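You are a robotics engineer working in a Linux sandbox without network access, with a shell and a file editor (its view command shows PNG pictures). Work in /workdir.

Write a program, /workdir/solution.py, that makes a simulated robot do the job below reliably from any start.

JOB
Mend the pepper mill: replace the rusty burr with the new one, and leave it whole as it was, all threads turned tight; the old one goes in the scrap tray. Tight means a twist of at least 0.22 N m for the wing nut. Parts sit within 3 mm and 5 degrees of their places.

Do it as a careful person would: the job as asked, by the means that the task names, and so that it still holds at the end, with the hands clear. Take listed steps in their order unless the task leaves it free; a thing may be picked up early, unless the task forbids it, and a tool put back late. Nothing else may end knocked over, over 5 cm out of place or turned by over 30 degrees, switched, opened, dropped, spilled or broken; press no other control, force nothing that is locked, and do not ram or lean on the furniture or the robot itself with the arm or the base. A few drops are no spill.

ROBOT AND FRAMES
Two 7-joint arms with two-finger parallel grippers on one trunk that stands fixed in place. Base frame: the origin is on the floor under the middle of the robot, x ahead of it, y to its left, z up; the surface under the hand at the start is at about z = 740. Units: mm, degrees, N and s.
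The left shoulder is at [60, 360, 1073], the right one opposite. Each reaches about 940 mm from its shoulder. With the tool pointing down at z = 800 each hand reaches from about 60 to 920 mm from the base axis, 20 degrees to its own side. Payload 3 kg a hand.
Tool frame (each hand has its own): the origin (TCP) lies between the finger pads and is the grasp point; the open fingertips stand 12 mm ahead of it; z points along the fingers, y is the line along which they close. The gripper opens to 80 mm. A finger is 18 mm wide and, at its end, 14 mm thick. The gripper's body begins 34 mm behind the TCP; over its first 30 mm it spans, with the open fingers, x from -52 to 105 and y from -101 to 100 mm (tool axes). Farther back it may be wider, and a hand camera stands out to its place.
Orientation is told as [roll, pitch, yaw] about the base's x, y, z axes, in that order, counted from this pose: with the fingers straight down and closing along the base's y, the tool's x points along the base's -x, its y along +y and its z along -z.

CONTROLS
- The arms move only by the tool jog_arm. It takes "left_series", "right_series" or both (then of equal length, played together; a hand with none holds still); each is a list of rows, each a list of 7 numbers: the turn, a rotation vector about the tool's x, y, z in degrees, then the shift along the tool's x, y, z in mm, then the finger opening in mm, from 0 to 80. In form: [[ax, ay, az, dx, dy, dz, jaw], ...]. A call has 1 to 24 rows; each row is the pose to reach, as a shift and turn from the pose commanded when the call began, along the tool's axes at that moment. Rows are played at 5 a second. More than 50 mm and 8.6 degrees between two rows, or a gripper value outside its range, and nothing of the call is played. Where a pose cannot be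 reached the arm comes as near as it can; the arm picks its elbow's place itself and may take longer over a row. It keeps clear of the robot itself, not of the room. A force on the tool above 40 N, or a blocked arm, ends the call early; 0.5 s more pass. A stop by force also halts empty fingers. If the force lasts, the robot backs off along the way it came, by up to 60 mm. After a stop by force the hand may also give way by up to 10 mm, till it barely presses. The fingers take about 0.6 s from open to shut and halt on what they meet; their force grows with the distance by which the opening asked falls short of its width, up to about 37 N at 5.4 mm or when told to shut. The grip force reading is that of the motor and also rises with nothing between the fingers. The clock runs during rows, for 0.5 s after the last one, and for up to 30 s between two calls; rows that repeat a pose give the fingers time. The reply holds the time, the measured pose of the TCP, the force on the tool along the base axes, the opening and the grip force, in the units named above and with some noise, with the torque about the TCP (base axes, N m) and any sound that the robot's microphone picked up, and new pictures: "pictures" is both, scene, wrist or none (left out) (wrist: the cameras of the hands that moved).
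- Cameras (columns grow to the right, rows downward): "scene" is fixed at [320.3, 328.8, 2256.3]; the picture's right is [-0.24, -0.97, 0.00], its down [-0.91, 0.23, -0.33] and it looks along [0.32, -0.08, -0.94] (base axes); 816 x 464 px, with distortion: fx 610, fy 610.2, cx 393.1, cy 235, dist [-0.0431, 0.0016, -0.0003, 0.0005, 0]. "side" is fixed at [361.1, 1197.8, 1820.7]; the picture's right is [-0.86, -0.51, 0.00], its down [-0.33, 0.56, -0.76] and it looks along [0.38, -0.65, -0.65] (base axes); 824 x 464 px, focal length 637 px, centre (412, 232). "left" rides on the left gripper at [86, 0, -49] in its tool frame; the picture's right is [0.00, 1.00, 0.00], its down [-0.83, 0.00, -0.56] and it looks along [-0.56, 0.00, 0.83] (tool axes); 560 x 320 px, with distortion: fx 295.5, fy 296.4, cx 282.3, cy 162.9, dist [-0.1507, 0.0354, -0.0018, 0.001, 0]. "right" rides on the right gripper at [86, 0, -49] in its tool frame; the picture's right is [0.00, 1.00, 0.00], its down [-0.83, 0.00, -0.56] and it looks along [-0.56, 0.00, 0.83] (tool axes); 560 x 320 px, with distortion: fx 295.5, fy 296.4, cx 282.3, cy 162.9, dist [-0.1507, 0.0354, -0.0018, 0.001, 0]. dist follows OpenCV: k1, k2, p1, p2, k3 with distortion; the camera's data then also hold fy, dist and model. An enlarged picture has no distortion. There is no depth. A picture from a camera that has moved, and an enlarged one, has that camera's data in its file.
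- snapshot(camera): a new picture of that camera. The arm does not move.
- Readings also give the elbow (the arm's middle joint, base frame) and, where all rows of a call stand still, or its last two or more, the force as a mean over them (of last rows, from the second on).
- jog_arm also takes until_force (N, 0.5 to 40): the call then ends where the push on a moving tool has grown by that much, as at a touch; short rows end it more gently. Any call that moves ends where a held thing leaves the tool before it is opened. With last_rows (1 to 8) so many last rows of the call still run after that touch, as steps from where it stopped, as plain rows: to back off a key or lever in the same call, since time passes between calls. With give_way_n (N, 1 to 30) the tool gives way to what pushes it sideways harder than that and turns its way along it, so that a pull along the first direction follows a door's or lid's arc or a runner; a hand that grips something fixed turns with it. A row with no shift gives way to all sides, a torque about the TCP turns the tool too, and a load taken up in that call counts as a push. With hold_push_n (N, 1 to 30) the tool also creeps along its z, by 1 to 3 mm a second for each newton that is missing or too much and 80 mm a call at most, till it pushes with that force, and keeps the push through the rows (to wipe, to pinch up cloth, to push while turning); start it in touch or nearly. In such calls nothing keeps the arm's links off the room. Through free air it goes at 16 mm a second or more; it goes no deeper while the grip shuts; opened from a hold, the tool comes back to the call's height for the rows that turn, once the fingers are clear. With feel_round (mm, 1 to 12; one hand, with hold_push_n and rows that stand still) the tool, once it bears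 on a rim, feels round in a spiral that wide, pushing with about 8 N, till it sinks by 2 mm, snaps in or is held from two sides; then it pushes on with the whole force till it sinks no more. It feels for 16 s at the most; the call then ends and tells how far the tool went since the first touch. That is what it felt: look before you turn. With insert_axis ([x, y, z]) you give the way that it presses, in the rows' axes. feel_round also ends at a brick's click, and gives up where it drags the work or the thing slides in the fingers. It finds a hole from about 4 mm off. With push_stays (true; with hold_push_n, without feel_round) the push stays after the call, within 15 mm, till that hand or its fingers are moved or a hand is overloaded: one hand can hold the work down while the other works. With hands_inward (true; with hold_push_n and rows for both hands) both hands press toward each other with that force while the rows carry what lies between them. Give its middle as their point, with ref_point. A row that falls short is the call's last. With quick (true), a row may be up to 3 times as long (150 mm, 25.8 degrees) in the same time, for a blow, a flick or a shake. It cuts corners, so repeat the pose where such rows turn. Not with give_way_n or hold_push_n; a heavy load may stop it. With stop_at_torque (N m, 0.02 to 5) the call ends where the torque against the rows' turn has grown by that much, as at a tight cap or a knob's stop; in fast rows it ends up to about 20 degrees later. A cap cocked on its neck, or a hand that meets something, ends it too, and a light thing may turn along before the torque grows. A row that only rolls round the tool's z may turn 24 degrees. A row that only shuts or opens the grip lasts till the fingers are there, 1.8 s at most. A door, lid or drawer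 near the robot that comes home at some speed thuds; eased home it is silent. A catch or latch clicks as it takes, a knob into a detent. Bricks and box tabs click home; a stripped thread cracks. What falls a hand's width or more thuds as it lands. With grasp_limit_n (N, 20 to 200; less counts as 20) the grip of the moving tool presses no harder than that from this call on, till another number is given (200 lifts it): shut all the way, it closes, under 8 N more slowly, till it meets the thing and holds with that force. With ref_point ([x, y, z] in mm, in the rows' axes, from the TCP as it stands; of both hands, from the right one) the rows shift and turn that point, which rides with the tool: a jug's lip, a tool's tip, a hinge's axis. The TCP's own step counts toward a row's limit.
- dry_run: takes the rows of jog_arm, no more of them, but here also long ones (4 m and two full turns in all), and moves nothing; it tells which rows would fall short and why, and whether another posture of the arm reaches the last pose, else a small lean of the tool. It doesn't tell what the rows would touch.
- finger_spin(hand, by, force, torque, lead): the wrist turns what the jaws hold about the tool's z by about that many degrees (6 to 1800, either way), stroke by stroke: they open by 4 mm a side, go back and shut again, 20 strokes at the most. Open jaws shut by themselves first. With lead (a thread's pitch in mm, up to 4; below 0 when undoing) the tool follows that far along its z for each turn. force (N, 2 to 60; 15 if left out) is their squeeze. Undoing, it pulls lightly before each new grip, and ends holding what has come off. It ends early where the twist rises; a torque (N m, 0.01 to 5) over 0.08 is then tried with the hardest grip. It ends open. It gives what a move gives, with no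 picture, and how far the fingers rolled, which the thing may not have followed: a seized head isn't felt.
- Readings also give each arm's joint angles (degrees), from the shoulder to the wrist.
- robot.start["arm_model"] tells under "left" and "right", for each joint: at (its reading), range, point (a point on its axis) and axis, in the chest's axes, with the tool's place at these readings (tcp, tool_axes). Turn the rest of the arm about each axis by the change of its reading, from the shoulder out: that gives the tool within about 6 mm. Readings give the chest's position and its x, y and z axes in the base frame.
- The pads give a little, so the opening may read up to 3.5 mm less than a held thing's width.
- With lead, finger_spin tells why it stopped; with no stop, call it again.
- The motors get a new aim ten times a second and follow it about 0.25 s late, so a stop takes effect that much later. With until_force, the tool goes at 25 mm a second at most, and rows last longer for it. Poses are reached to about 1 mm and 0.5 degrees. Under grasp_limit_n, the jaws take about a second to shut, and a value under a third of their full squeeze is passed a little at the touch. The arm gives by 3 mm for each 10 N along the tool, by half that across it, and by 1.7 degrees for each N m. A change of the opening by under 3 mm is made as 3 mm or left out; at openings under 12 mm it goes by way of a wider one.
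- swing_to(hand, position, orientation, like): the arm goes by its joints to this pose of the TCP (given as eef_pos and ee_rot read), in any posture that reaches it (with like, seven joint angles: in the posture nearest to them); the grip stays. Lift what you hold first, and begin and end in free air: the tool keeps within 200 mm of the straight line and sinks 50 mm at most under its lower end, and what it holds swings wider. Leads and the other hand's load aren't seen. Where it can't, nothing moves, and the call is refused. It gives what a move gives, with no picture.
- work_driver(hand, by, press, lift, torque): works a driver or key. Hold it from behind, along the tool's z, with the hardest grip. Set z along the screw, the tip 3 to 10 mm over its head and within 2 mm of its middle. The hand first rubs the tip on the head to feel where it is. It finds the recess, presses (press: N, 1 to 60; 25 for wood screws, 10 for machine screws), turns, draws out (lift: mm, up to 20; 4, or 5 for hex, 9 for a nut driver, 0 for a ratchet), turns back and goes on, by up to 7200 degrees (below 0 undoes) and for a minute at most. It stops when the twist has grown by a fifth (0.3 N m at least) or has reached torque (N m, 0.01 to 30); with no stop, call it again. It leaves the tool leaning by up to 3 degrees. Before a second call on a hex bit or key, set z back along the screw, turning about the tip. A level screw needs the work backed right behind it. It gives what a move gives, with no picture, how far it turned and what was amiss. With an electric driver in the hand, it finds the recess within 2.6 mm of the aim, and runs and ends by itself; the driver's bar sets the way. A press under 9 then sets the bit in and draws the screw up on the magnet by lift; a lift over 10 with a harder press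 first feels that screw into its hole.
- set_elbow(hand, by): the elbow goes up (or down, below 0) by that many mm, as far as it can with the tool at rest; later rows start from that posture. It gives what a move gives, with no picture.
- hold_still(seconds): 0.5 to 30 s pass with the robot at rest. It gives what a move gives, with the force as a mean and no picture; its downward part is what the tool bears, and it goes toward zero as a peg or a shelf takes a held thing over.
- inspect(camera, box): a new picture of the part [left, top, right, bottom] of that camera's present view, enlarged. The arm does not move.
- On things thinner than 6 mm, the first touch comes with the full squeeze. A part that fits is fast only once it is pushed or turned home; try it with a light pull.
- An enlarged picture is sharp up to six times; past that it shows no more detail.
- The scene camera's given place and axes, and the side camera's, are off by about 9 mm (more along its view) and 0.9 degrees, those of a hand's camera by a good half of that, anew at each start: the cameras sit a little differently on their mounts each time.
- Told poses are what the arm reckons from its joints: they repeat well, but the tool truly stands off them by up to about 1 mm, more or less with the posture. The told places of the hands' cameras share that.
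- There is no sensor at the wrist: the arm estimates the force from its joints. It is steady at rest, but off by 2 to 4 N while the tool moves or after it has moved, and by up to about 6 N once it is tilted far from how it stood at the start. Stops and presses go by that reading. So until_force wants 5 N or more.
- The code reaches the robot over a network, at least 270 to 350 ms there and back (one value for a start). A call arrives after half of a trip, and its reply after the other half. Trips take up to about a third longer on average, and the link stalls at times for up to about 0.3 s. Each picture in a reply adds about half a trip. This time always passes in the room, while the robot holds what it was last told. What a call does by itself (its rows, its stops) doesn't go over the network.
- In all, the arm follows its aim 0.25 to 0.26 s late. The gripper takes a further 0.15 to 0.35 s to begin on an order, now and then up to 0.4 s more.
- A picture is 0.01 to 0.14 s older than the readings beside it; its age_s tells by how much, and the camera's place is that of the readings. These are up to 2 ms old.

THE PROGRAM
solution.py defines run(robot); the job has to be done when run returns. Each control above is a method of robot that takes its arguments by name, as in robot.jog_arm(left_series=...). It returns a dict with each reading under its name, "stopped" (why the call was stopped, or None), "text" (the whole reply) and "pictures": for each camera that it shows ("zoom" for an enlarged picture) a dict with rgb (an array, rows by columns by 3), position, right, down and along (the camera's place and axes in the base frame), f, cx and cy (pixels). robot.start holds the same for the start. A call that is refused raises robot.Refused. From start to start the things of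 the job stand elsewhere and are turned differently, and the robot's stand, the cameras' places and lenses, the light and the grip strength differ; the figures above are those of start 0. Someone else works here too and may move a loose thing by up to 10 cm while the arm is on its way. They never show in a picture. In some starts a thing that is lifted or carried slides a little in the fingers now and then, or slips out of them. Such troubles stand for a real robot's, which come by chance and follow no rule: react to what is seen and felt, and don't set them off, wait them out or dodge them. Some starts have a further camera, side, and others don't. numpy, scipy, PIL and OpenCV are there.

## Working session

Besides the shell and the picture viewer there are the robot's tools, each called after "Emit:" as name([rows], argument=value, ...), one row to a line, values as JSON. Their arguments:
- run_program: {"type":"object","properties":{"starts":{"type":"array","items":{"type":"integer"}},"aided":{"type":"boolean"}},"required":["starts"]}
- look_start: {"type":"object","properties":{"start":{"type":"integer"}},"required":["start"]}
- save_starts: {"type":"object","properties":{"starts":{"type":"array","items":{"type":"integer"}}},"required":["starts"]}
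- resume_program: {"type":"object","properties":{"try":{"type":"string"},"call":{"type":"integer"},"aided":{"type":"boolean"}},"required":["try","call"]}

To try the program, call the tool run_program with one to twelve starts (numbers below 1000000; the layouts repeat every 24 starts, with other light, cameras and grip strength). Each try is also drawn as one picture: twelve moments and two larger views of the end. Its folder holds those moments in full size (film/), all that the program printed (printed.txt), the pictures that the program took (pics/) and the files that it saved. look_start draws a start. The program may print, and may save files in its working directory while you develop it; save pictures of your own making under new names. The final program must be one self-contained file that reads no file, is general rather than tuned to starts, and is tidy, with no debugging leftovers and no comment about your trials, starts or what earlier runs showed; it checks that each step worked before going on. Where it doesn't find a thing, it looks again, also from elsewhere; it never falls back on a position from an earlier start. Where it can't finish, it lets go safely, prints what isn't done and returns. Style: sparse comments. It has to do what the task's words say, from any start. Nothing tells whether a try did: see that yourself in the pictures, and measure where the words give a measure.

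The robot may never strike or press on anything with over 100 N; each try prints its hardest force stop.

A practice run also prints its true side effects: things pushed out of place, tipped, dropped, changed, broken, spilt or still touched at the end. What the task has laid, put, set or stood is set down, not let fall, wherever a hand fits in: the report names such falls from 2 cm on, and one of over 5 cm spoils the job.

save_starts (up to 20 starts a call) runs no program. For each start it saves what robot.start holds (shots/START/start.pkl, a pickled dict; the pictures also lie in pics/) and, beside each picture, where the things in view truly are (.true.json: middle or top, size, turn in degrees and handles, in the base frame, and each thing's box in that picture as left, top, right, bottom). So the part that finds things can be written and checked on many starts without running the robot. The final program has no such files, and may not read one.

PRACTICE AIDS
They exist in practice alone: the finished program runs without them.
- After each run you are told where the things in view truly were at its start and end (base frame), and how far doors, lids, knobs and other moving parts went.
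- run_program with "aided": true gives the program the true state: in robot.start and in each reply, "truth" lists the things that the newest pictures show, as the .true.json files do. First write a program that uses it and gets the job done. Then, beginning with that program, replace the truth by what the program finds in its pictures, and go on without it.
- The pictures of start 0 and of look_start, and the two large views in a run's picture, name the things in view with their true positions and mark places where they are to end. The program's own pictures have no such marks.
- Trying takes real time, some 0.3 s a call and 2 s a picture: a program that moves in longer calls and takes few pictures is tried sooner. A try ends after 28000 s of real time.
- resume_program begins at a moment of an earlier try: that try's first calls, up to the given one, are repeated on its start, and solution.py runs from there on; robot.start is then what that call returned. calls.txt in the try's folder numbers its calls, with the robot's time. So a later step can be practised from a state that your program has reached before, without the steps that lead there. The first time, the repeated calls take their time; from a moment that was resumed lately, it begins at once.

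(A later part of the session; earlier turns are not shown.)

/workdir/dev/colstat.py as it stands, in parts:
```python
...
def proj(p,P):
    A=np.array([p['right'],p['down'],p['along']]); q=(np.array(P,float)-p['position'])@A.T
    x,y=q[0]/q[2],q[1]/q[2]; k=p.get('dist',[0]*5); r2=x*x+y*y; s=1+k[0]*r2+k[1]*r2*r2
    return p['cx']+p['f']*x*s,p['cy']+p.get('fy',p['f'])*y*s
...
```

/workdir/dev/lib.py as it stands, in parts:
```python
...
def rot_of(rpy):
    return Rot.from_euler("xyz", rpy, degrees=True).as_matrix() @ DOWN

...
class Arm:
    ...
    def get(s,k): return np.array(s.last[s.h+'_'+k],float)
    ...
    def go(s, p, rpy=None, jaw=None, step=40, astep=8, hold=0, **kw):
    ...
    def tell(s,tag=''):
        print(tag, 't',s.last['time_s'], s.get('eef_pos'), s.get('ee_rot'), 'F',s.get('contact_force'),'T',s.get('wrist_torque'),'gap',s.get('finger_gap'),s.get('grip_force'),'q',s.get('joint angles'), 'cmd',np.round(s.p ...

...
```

View /tmp/m1.png

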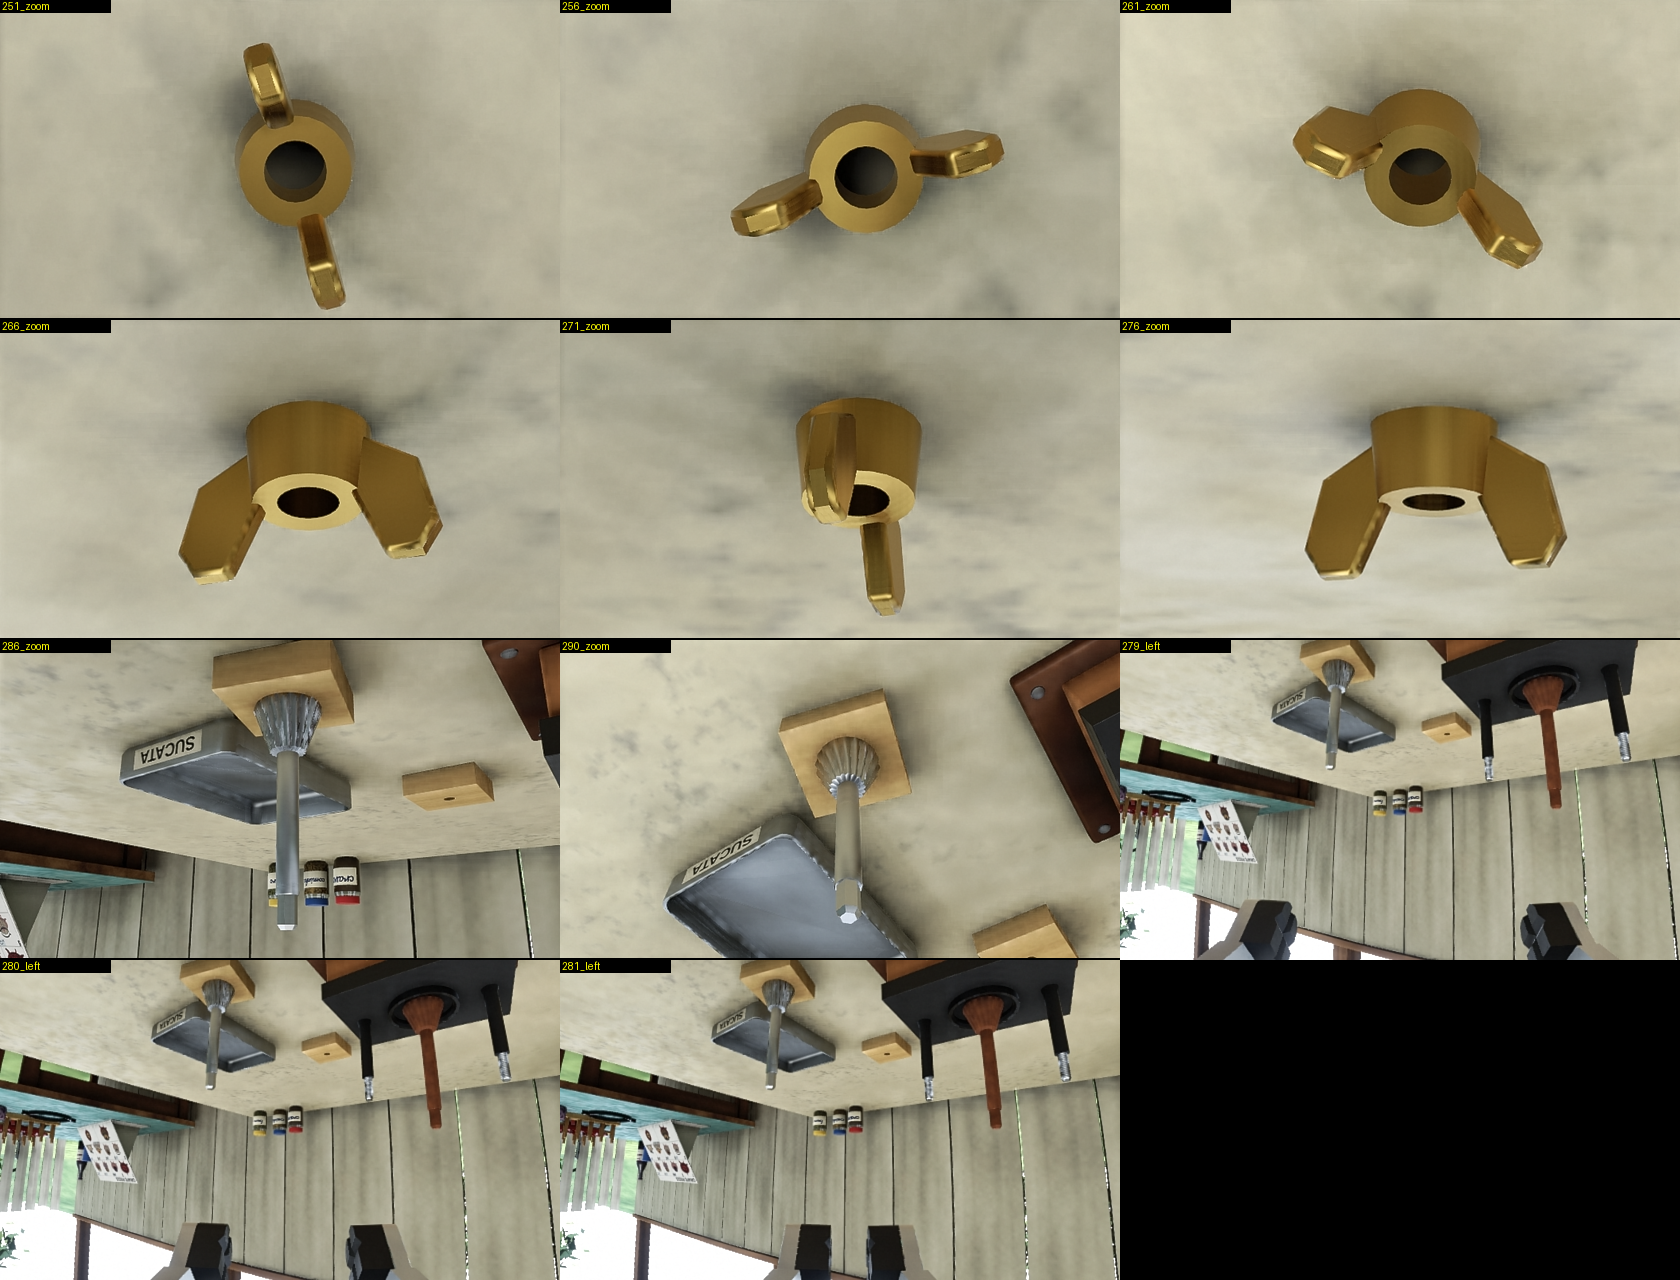

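```bash
cd /workdir; cat > dev/src/00_head.py <<'E'
"""Replace the rusty burr of a pepper mill with the new one and put the mill together again."""
import cv2
import numpy as np
from scipy.spatial import ConvexHull
from scipy.spatial.transform import Rotation
from scipy.special import expit

DOWN = np.diag([-1.0, 1.0, -1.0])
UP = np.array([0.0, 0.0, 1.0])
TABLE = 740.0


class Trouble(Exception):
    """A step did not work."""


# ---------------------------------------------------------------- frames

def frame(at=(0, 0, 0), yaw=0.0, pitch=0.0, roll=0.0):
    pose = np.eye(4)
    pose[:3, :3] = Rotation.from_euler("xyz", [roll, pitch, yaw], degrees=True).as_matrix()
    pose[:3, 3] = at
    return pose


def tool_at(at, yaw, pitch=0.0, roll=0.0):
    pose = frame(at, yaw, pitch, roll)
    pose[:3, :3] = pose[:3, :3] @ DOWN
    return pose


def nudge(step):
    """The pose of a shift (mm) and a rotation vector (degrees)."""
    pose = np.eye(4)
    pose[:3, :3] = Rotation.from_rotvec(step[3:], degrees=True).as_matrix()
    pose[:3, 3] = step[:3]
    return pose


def inverse(pose):
    back = np.eye(4)
    back[:3, :3] = pose[:3, :3].T
    back[:3, 3] = -pose[:3, :3].T @ pose[:3, 3]
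    return back


def apply(pose, points):
    return np.asarray(points, float) @ pose[:3, :3].T + pose[:3, 3]


def raised(pose, by):
    return frame((0, 0, by)) @ pose


def yaw_of(pose):
    return np.degrees(np.arctan2(pose[1, 0], pose[0, 0]))


def tilt_of(pose):
    return np.degrees(np.arccos(np.clip(pose[2, 2], -1, 1)))


def heading(vector):
    return np.degrees(np.arctan2(vector[1], vector[0]))


def unit(angle):
    return np.array([np.cos(np.radians(angle)), np.sin(np.radians(angle)), 0.0])


def nearest(angle, to, period=360.0):
    return to + (angle - to + period / 2) % period - period / 2


def apart(a, b):
    return float(np.hypot(a[0] - b[0], a[1] - b[1]))

E
cat > dev/src/10_shapes.py <<'E'

# ---------------------------------------------------------------- shapes

class Solid:
    """A convex piece of a part, in the part's frame."""

    def __init__(self, colour, points):
        hull = ConvexHull(points)
        self.colour = colour
        self.points = hull.points[hull.vertices]
        self.planes = np.unique(hull.equations.round(5), axis=0)

    def met_at(self, eye, ends):
        """Where the rays from the eye enter the solid (1 at their ends), or infinity."""
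        rate = (ends - eye) @ self.planes[:, :3].T
        with np.errstate(divide="ignore", invalid="ignore"):
            t = -(self.planes[:, :3] @ eye + self.planes[:, 3]) / rate
        enter = np.where(rate < 0, t, -np.inf).max(axis=1)
        leave = np.where(rate >= 0, t, np.inf).min(axis=1)
        return np.where((enter < leave) & (leave > 0), enter, np.inf)


def turned(colour, profile, x=0.0, sides=36):
    a = (np.arange(sides) + 0.5) * 2 * np.pi / sides
    return Solid(colour, [(x + r * c, r * s, z) for z, r in profile for c, s in zip(np.cos(a), np.sin(a))])


def slab(colour, xs, ys, zs):
    return Solid(colour, [(x, y, z) for x in xs for y in ys for z in zs])


def plate(colour, outline, half):
    return Solid(colour, [(x, y, z) for x, z in outline for y in (-half, half)])

E
cat > dev/src/20_vision.py <<'E'

# ---------------------------------------------------------------- pictures

def likeness(rgb, table):
    """How much the pixels look like each colour (0 to 1), judged against the table's colour."""
    tone = np.log((rgb * (table.mean() / table) + 12) / (table.mean() + 12))
    warm, yellow, light = tone[..., 0] - tone[..., 1], tone[..., 1] - tone[..., 2], tone.max(axis=-1)
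    dark = expit((-light - 0.85) / 0.12)
    return {
        "red": expit((warm - yellow - 0.55) / 0.08) * expit((warm - 0.35) / 0.06),
        "green": expit((-warm - 0.25) / 0.06) * expit((yellow + 0.1) / 0.06),
        "brass": expit((yellow - 0.3) / 0.06) * expit((yellow - warm - 0.1) / 0.06),
        "wood": expit((yellow - 0.17) / 0.04) * expit((0.33 - warm) / 0.04) * expit((warm - 0.05) / 0.03),
        "rust": expit((warm - 0.3) / 0.05) * expit((yellow - 0.05) / 0.06) * expit((warm - yellow + 0.1) / 0.06),
        "black": dark * expit((0.25 - np.abs(warm)) / 0.06),
        "grey": np.maximum(expit((-yellow - 0.09) / 0.025), expit((-light - 0.55) / 0.08)) * expit((0.12 - np.abs(warm)) / 0.04),
        "steel": 1 - dark,
        "table": expit((0.13 - np.hypot(warm, yellow)) / 0.02) * expit((light + 0.6) / 0.08),
    }


class View:
    """A picture with its camera; `fix` is the camera's pose relative to the told one."""

    def __init__(self, picture, fix, tint=None):
        self.rgb = np.asarray(picture["rgb"], np.float32)
        self.told = np.eye(4)
        axes = np.array([picture["right"], picture["down"], picture["along"]], float).T
        self.told[:3, :3] = Rotation.from_matrix(axes).as_matrix()
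        self.told[:3, 3] = picture["position"]
        self.pose = self.told @ fix
        self.focal = np.array([picture["f"], picture.get("fy", picture["f"])], float)
        self.centre = np.array([picture["cx"], picture["cy"]], float)
        self.dist = np.array(picture.get("dist", np.zeros(5)), float)
        self.size = np.array(self.rgb.shape[1::-1])
        self.fingers = []
        pixels = self.rgb[::4, ::4].reshape(-1, 3)
        pale = pixels[pixels.min(axis=1) > max(0.68 * pixels.max(axis=1).mean(), 40)]
        level = np.median(pale if len(pale) > 200 else pixels, axis=0) + 1
        self.table = (level if tint is None else tint * level.mean()).astype(np.float32)
        self.tint = self.table / self.table.mean()

    def distort(self, flat):
        k1, k2, p1, p2, k3 = self.dist
        x, y = flat[..., 0], flat[..., 1]
        r2 = x * x + y * y
        gain = 1 + r2 * (k1 + r2 * (k2 + r2 * k3))
        bent = np.stack([x * gain + 2 * p1 * x * y + p2 * (r2 + 2 * x * x),
                         y * gain + 2 * p2 * x * y + p1 * (r2 + 2 * y * y)], axis=-1)
        return bent * self.focal + self.centre

    def project(self, points, pose=None):
        local = apply(inverse(self.pose if pose is None else pose), points)
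        return self.distort(local[..., :2] / np.maximum(local[..., 2:], 1.0))

    def shows(self, pixels, margin=0):
        return np.all((pixels >= margin) & (pixels <= self.size - 1 - margin), axis=-1)

    def point(self, pixel, z):
        """The point at height z that a pixel shows."""
        flat = (np.asarray(pixel, float) - self.centre) / self.focal
        for _ in range(8):
            flat = flat + (pixel - self.distort(flat)) / self.focal
        ray = self.pose[:3, :3] @ np.append(flat, 1.0)
        return self.pose[:3, 3] + ray * (z - self.pose[2, 3]) / min(ray[2], -1e-3)

    def scale(self, point):
        """Pixels per millimetre at a point."""
        return self.focal[0] / max(apply(inverse(self.pose), point)[2], 1.0)

    def sample(self, pixels):
        pixels = np.ascontiguousarray(pixels, np.float32)
        return cv2.remap(self.rgb, pixels[..., 0], pixels[..., 1], cv2.INTER_LINEAR, borderMode=cv2.BORDER_REPLICATE)


def outline(view, solids, pose, others=(), spacing=3.0):
    """Points on the visible outline of each colour: in the part's frame, with picture normals."""
    to_camera = inverse(view.pose) @ pose
    points, normals, owners = [], [], []
    for index, solid in enumerate(solids):
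        local = apply(to_camera, solid.points)
        ahead = local[:, 2] > 5
        if solid.colour is None or ahead.sum() < 3:
            continue
        flat = local[ahead, :2] / local[ahead, 2:]
        ring = cv2.convexHull((flat * view.focal).astype(np.float32), returnPoints=False).ravel()
        ring = np.append(ring, ring[0])
        sides = np.diff(flat[ring], axis=0)
        run = np.append(0, np.cumsum(np.linalg.norm(sides, axis=1))) * view.focal[0]
        at = np.arange(spacing / 2, run[-1], max(spacing, run[-1] / 400))
        side = np.searchsorted(run, at) - 1
        share = ((at - run[side]) / np.diff(run)[side])[:, None]
        corners, depth = solid.points[ahead][ring], local[ahead, 2:][ring]
        near, far = (1 - share) / depth[side], share / depth[side + 1]
        points.append((corners[side] * near + corners[side + 1] * far) / (near + far))
        normals.append(np.stack([sides[side, 1], -sides[side, 0]], axis=1))
        owners.append(np.full(len(at), index))
    if not points:
        return np.zeros((0, 3)), np.zeros((0, 2)), np.zeros(0, object)
    points, normals, owners = np.concatenate(points), np.concatenate(normals), np.concatenate(owners)
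    normals /= np.linalg.norm(normals, axis=1, keepdims=True)
    colours = np.array([solid.colour for solid in solids], object)[owners]

    local = apply(to_camera, points)
    flat = local[:, :2] / local[:, 2:]
    pixels = view.distort(flat)
    along = view.distort(flat + 1e-3 * np.stack([-normals[:, 1], normals[:, 0]], axis=1)) - pixels
    keep = view.shows(pixels, 4) & (np.abs(flat).max(axis=1) < 1.5)
    beside = local + np.pad(normals, ((0, 0), (0, 1))) * local[:, 2:] * 2.0 / view.focal[0]
    for group, place in [(solids, pose), *others, *view.fingers]:
        back = inverse(place) @ view.pose
        for index, solid in enumerate(group):
            test = keep & (owners != index) if group is solids and place is pose else keep.copy()
            met = solid.met_at(back[:3, 3], apply(back, beside[test]))
            blends = (colours[test] == solid.colour) | (solid.colour is None)
            keep[test] = met >= np.where(blends, np.inf, 0.995)
    normals = np.stack([along[:, 1], -along[:, 0]], axis=1) / np.linalg.norm(along, axis=1, keepdims=True)
    return points[keep], normals[keep], colours[keep]


def edges(view, pixels, normals, colours, reach):
    """Along each normal, the offset (pixels) at which the colour ends, and whether it does."""
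    steps = np.arange(-np.ceil(reach) - 3.5, np.ceil(reach) + 3.6, 0.5)
    line = pixels[:, None] + normals[:, None] * steps[None, :, None]
    across = np.stack([-normals[:, 1], normals[:, 0]], axis=1)[:, None]
    strip = sum(view.sample(line + k * across) for k in (-0.8, 0, 0.8)) / 3
    like = likeness(strip, view.table)
    member = np.zeros(strip.shape[:2], np.float32)
    for colour in set(colours):
        member[colours == colour] = like[colour][colours == colour]
    smooth = cv2.GaussianBlur(strip, (7, 1), 1.3)
    slope = np.linalg.norm(np.gradient(smooth, axis=1), axis=2)
    mean = cv2.blur(member, (5, 1))
    fall = np.clip(np.roll(mean, 4, axis=1) - np.roll(mean, -4, axis=1), 0, 1)
    peak = (slope >= np.roll(slope, 1, axis=1)) & (slope >= np.roll(slope, -1, axis=1))
    worth = peak * fall * np.sqrt(slope) * (np.abs(steps) <= reach) * np.exp(-0.5 * (steps / reach) ** 2)
    best, row = np.clip(worth.argmax(axis=1), 1, len(steps) - 2), np.arange(len(pixels))
    a, b, c = (slope[row, best + k] for k in (-1, 0, 1))
    offset = steps[best] + 0.25 * (a - c) / np.minimum(a - 2 * b + c, -1e-6)
    found = (worth[row, best] > 0) & (fall[row, best] > 0.3) & (b > 1.5)
    return np.where(found, offset, 0.0), found


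def fit(solids, pose, views, slack, reach=6.0, pivot=None, others=(), camera_slack=(0,) * 6):
    """Fit a part's outline to the views. `slack` is the doubt in its pose (mm, degrees) in the
    pivot's frame, `reach` how far (mm) to search. Returns the pose and the share of the outline found."""
    pivot = pose if pivot is None else pivot
    doubt = np.array([*slack, *camera_slack], float)
    free = np.flatnonzero(doubt)
    cameras, within = [view.pose for view in views], inverse(pivot) @ pose
    state, share = np.zeros(12), 0.0

    def placed(x):
        return pivot @ nudge(x[:6]) @ within

    def offsets(x, marks):
        part, fix = placed(x), nudge(x[6:])
        return np.concatenate([((view.project(apply(part, points), camera @ fix) - goals) * normals).sum(axis=1)
                               for view, camera, points, normals, goals in marks])

    for narrow in (1.0, 0.7, 0.4, 0.2, 0.1, 0.0):
        part, marks, total, widths = placed(state), [], 0, []
        for view, camera in zip(views, cameras):
            points, normals, colours = outline(view, solids, part, others)
            if len(points):
                pixels = view.project(apply(part, points))
                width = float(np.clip(narrow * reach * view.scale(apply(part, points.mean(axis=0))), 3.0, 60.0))
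                offset, found = edges(view, pixels, normals, colours, width)
                goals = pixels + normals * offset[:, None]
                marks.append((view, camera, points[found], normals[found], goals[found]))
                widths.append(np.full(found.sum(), width))
                total += len(points)
        if sum(map(len, widths)) < 12:
            return pose, 0.0
        tolerance = 0.25 * np.concatenate(widths)
        for _ in range(3):
            miss = offsets(state, marks)
            weight = 0.25 / (1 + (miss / tolerance) ** 2) / np.maximum(tolerance / 3, 1) ** 2
            rates = np.stack([(offsets(state + 0.01 * np.eye(12)[k], marks) - miss) / 0.01 for k in free], axis=1)
            stiffness = rates.T @ (rates * weight[:, None]) + np.diag(doubt[free] ** -2.0)
            state[free] -= np.linalg.solve(stiffness, rates.T @ (weight * miss) + state[free] / doubt[free] ** 2)
        for view, camera in zip(views, cameras):
            view.pose = camera @ nudge(state[6:])
        share = np.sum(np.abs(offsets(state, marks)) < 1.5) / total
    return placed(state), share

E
cat > dev/viz.py <<'E'
import json,numpy as np,cv2
from PIL import Image
def load(path):
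    path=path.replace('.png','')
    d=json.load(open(path+'.json')); d['rgb']=np.array(Image.open(path+'.png').convert('RGB')); return d
def draw(S,view,items,k=2,others=()):
    im=cv2.resize(view.rgb.astype(np.uint8),None,fx=k,fy=k,interpolation=cv2.INTER_CUBIC)
    for solids,pose in items:
        pts,n,c=S.outline(view,solids,pose,others)
        if not len(pts): continue
        px=view.project(S.apply(pose,pts)); off,f=S.edges(view,px,n,c,3.0)
        for p,o,ff in zip(px,off,f):
            q=((p+0.5)*k-0.5)*16
            cv2.circle(im,(int(q[0]),int(q[1])),14,(0,255,255) if ff and abs(o)<1.5 else (255,0,255),-1,cv2.LINE_AA,4)
    return im
def sheet(ims,out,cols=2):
    h=max(i.shape[0] for i in ims); w=max(i.shape[1] for i in ims)
    W=np.zeros((h*((len(ims)+cols-1)//cols),w*cols,3),np.uint8)
    for j,i in enumerate(ims): W[(j//cols)*h:(j//cols)*h+i.shape[0],(j%cols)*w:(j%cols)*w+i.shape[1]]=i
    Image.fromarray(W).save(out)
def lib():
    import types,glob
    S=types.ModuleType('S')
    src=''.join(open(f).read() for f in sorted(glob.glob('/workdir/dev/src/*.py')))
    open('/tmp/S_all.py','w').write(src)
    exec(compile(src,'/tmp/S_all.py','exec'),S.__dict__); return S
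E
cat > dev/cal0.py <<'E'
import sys; sys.path.insert(0,'dev')
from viz import *; S=lib(); import time
np.set_printoptions(precision=2,suppress=True)
BR=[S.slab('red',(-74,74),(-12,12),(132,142)),S.turned('red',[(142,12),(154,12)])]
HO=[S.turned('green',[(68,27.5),(98.5,27.5)]),S.turned('green',[(98.5,27.5),(121,46),(132,46)])]
M=BR+HO
fs=['runs/003_start0/pics/020_left','runs/003_start0/pics/022_left','runs/003_start0/pics/024_left','runs/005_start0/pics/001_left','runs/005_start0/pics/002_left','runs/005_start0/pics/009_left','runs/008_start0/pics/014_left','runs/008_start0/pics/056_left','runs/008_start0/pics/078_left','runs/008_start0/pics/087_left']
vs=[S.View(load(f),np.eye(4)) for f in fs]
t=time.time()
pose,sh=S.fit(M,S.frame((800,120,740),-90),vs,(10,10,10,0,0,5),reach=10,camera_slack=(5,5,5,.6,.6,.6))
print(pose,S.yaw_of(pose),sh,time.time()-t)
fix=S.inverse(vs[0].told)@vs[0].pose
print(fix[:3,3],S.Rotation.from_matrix(fix[:3,:3]).as_rotvec(degrees=True)); np.save('dev/fix0.npy',fix)
sheet([draw(S,v,[(M,pose)],1.5) for v in vs[:8]],'/tmp/m1.png')
E
python dev/cal0.py
```

```text
[[ -0.     1.     0.   799.72]
 [ -1.    -0.     0.   119.47]
 [  0.     0.     1.   736.96]
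 [  0.     0.     0.     1.  ]] -90.04612528398343 0.6915072171869755 0.3872649669647217
[-2.6  -2.65  3.97] [ 0.01 -0.1  -0.31]
```

View /tmp/m1.png

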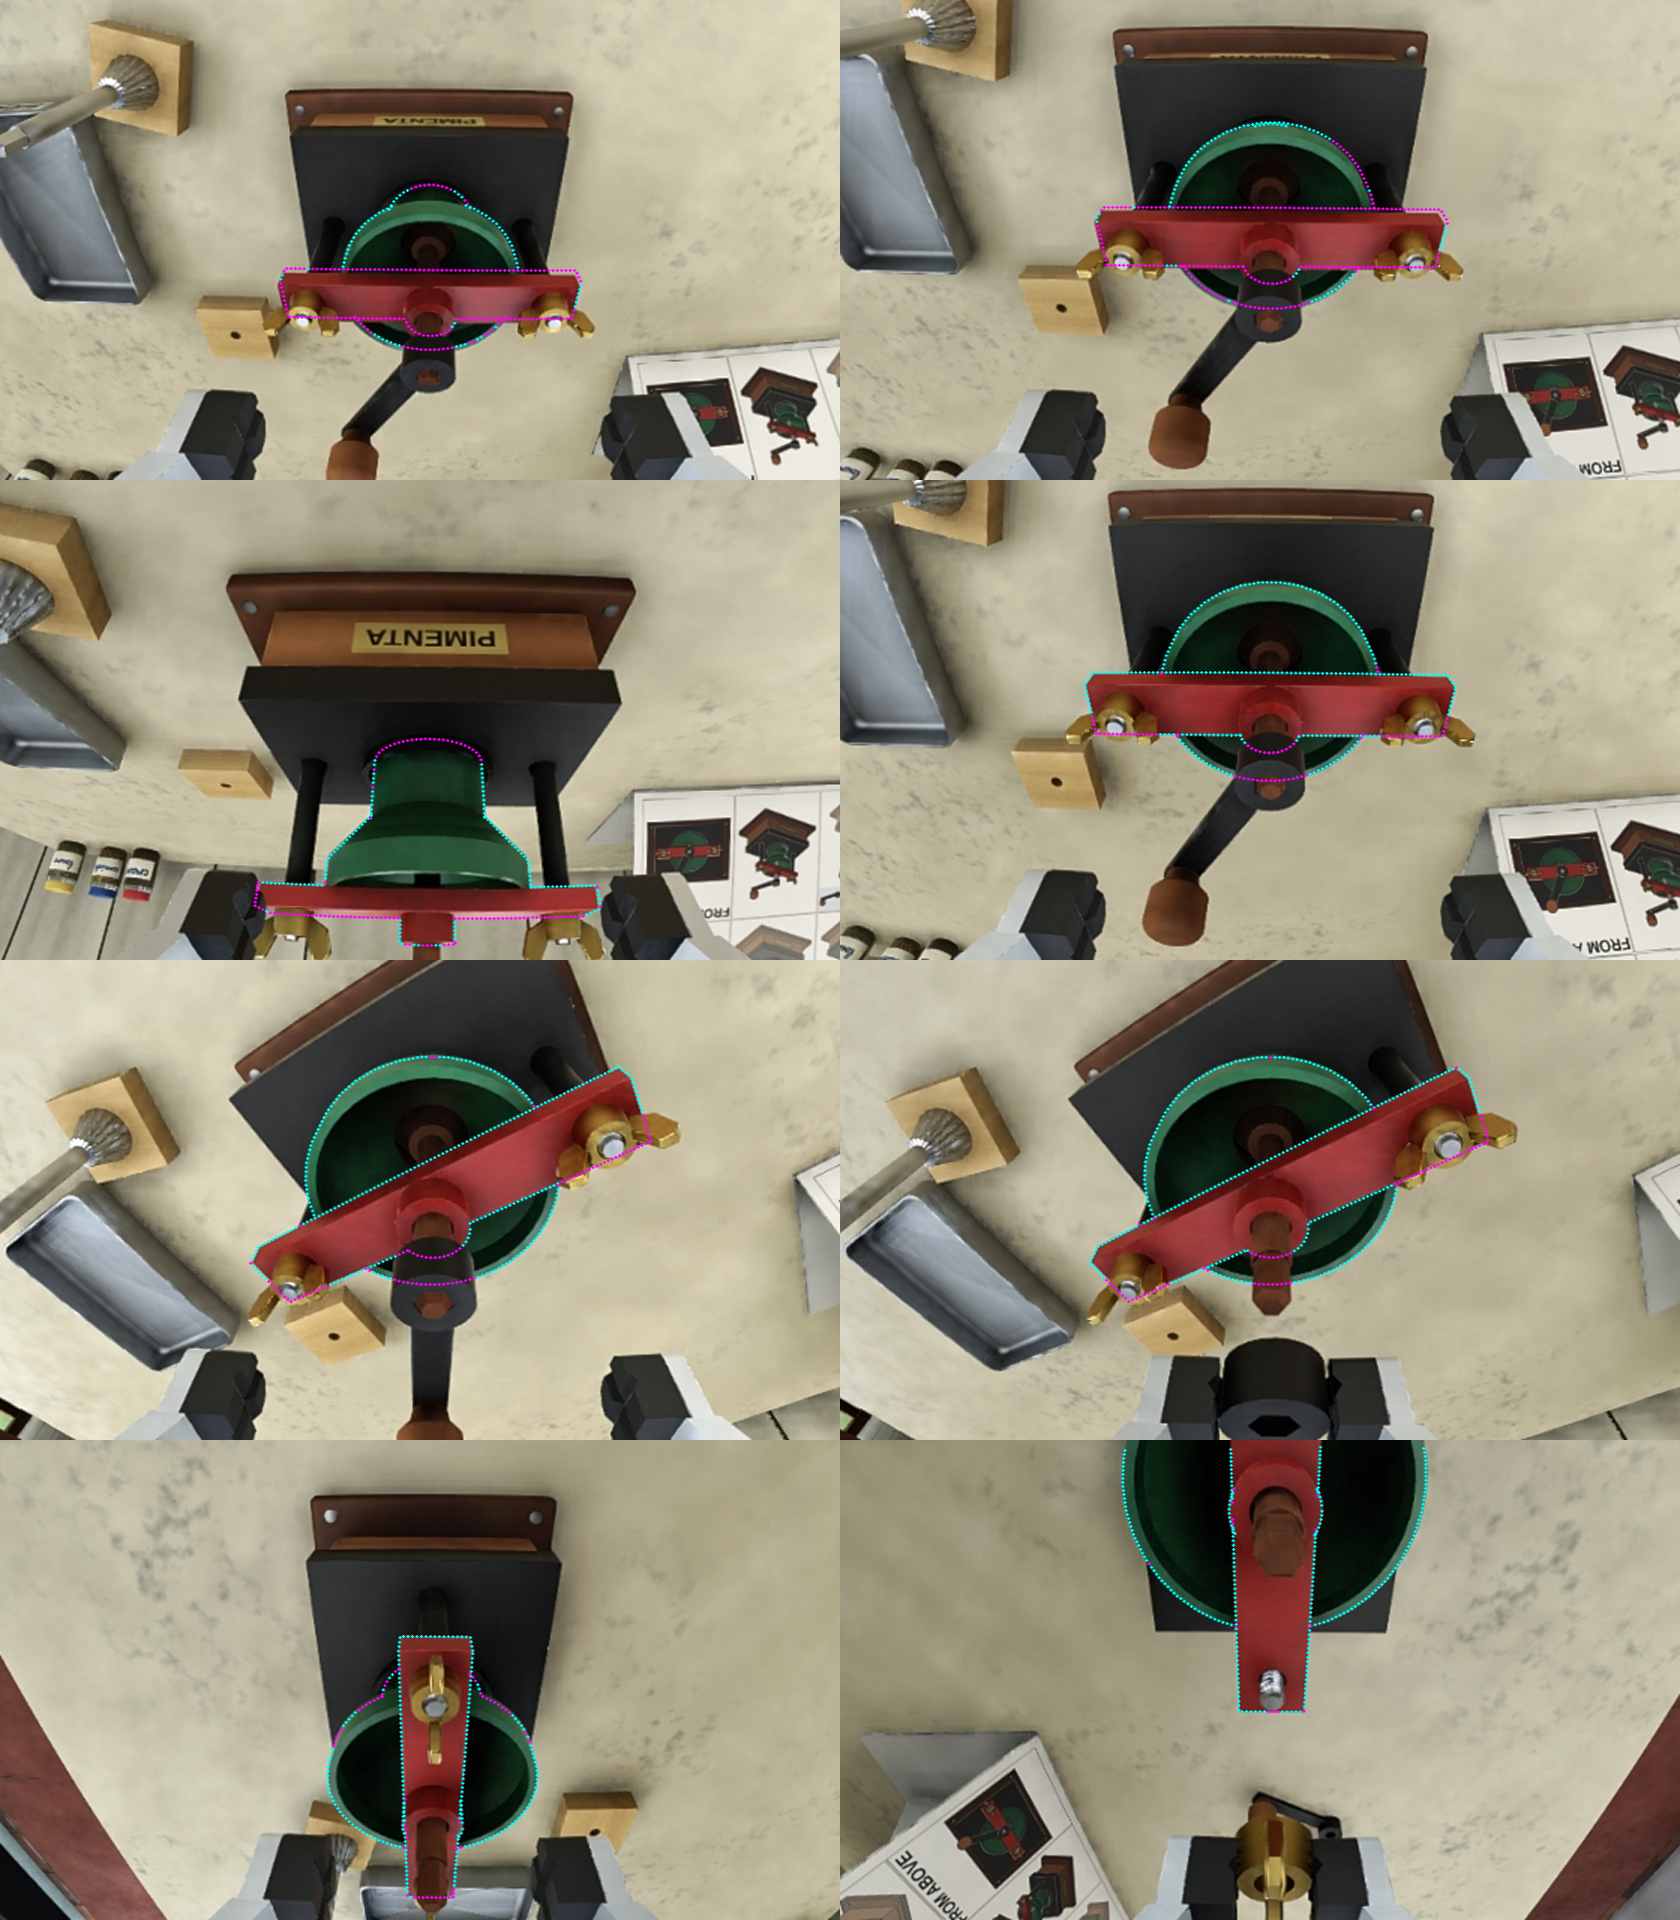

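```bash
cd /workdir; cat dev/lib.py > solution.py; cat >> solution.py <<'E'

def view(L,P,yaw,pitch,dist,mid=None):
    R=rot_of([0,pitch,yaw]); along=R@np.array([-0.56,0,0.83])
    p=np.array(P,float)-along*dist-R@np.array([86,0,-49.])
    if mid is not None: L.go([p[0],p[1],max(p[2],1020)],mid)
    o=L.go(p,[0,pitch,yaw],hold=2,pictures='wrist')
    L.tell(str((yaw,pitch,dist)))

def run(robot):
    L=Arm(robot,'left'); L.jaw=80
    R=Arm(robot,'right'); R.jaw=80
    R.go([380,-480,1100],[0,0,0]); L.last=R.last
    L.go([380,520,1100],[0,0,0],hold=1,pictures='scene')
    P=[800,120,885]
    view(L,P,0,0,280)
    view(L,P,0,-35,250)
    view(L,P,90,0,185,[0,0,45])
    view(L,P,0,0,185)
    view(L,P,-90,0,185)
    view(L,P,-170,25,200)
    view(L,P,-90,-30,240)
    view(L,P,-90,25,200)
    L.go([700,200,1050],[0,0,-45])
E
```

```text
(no output)
```

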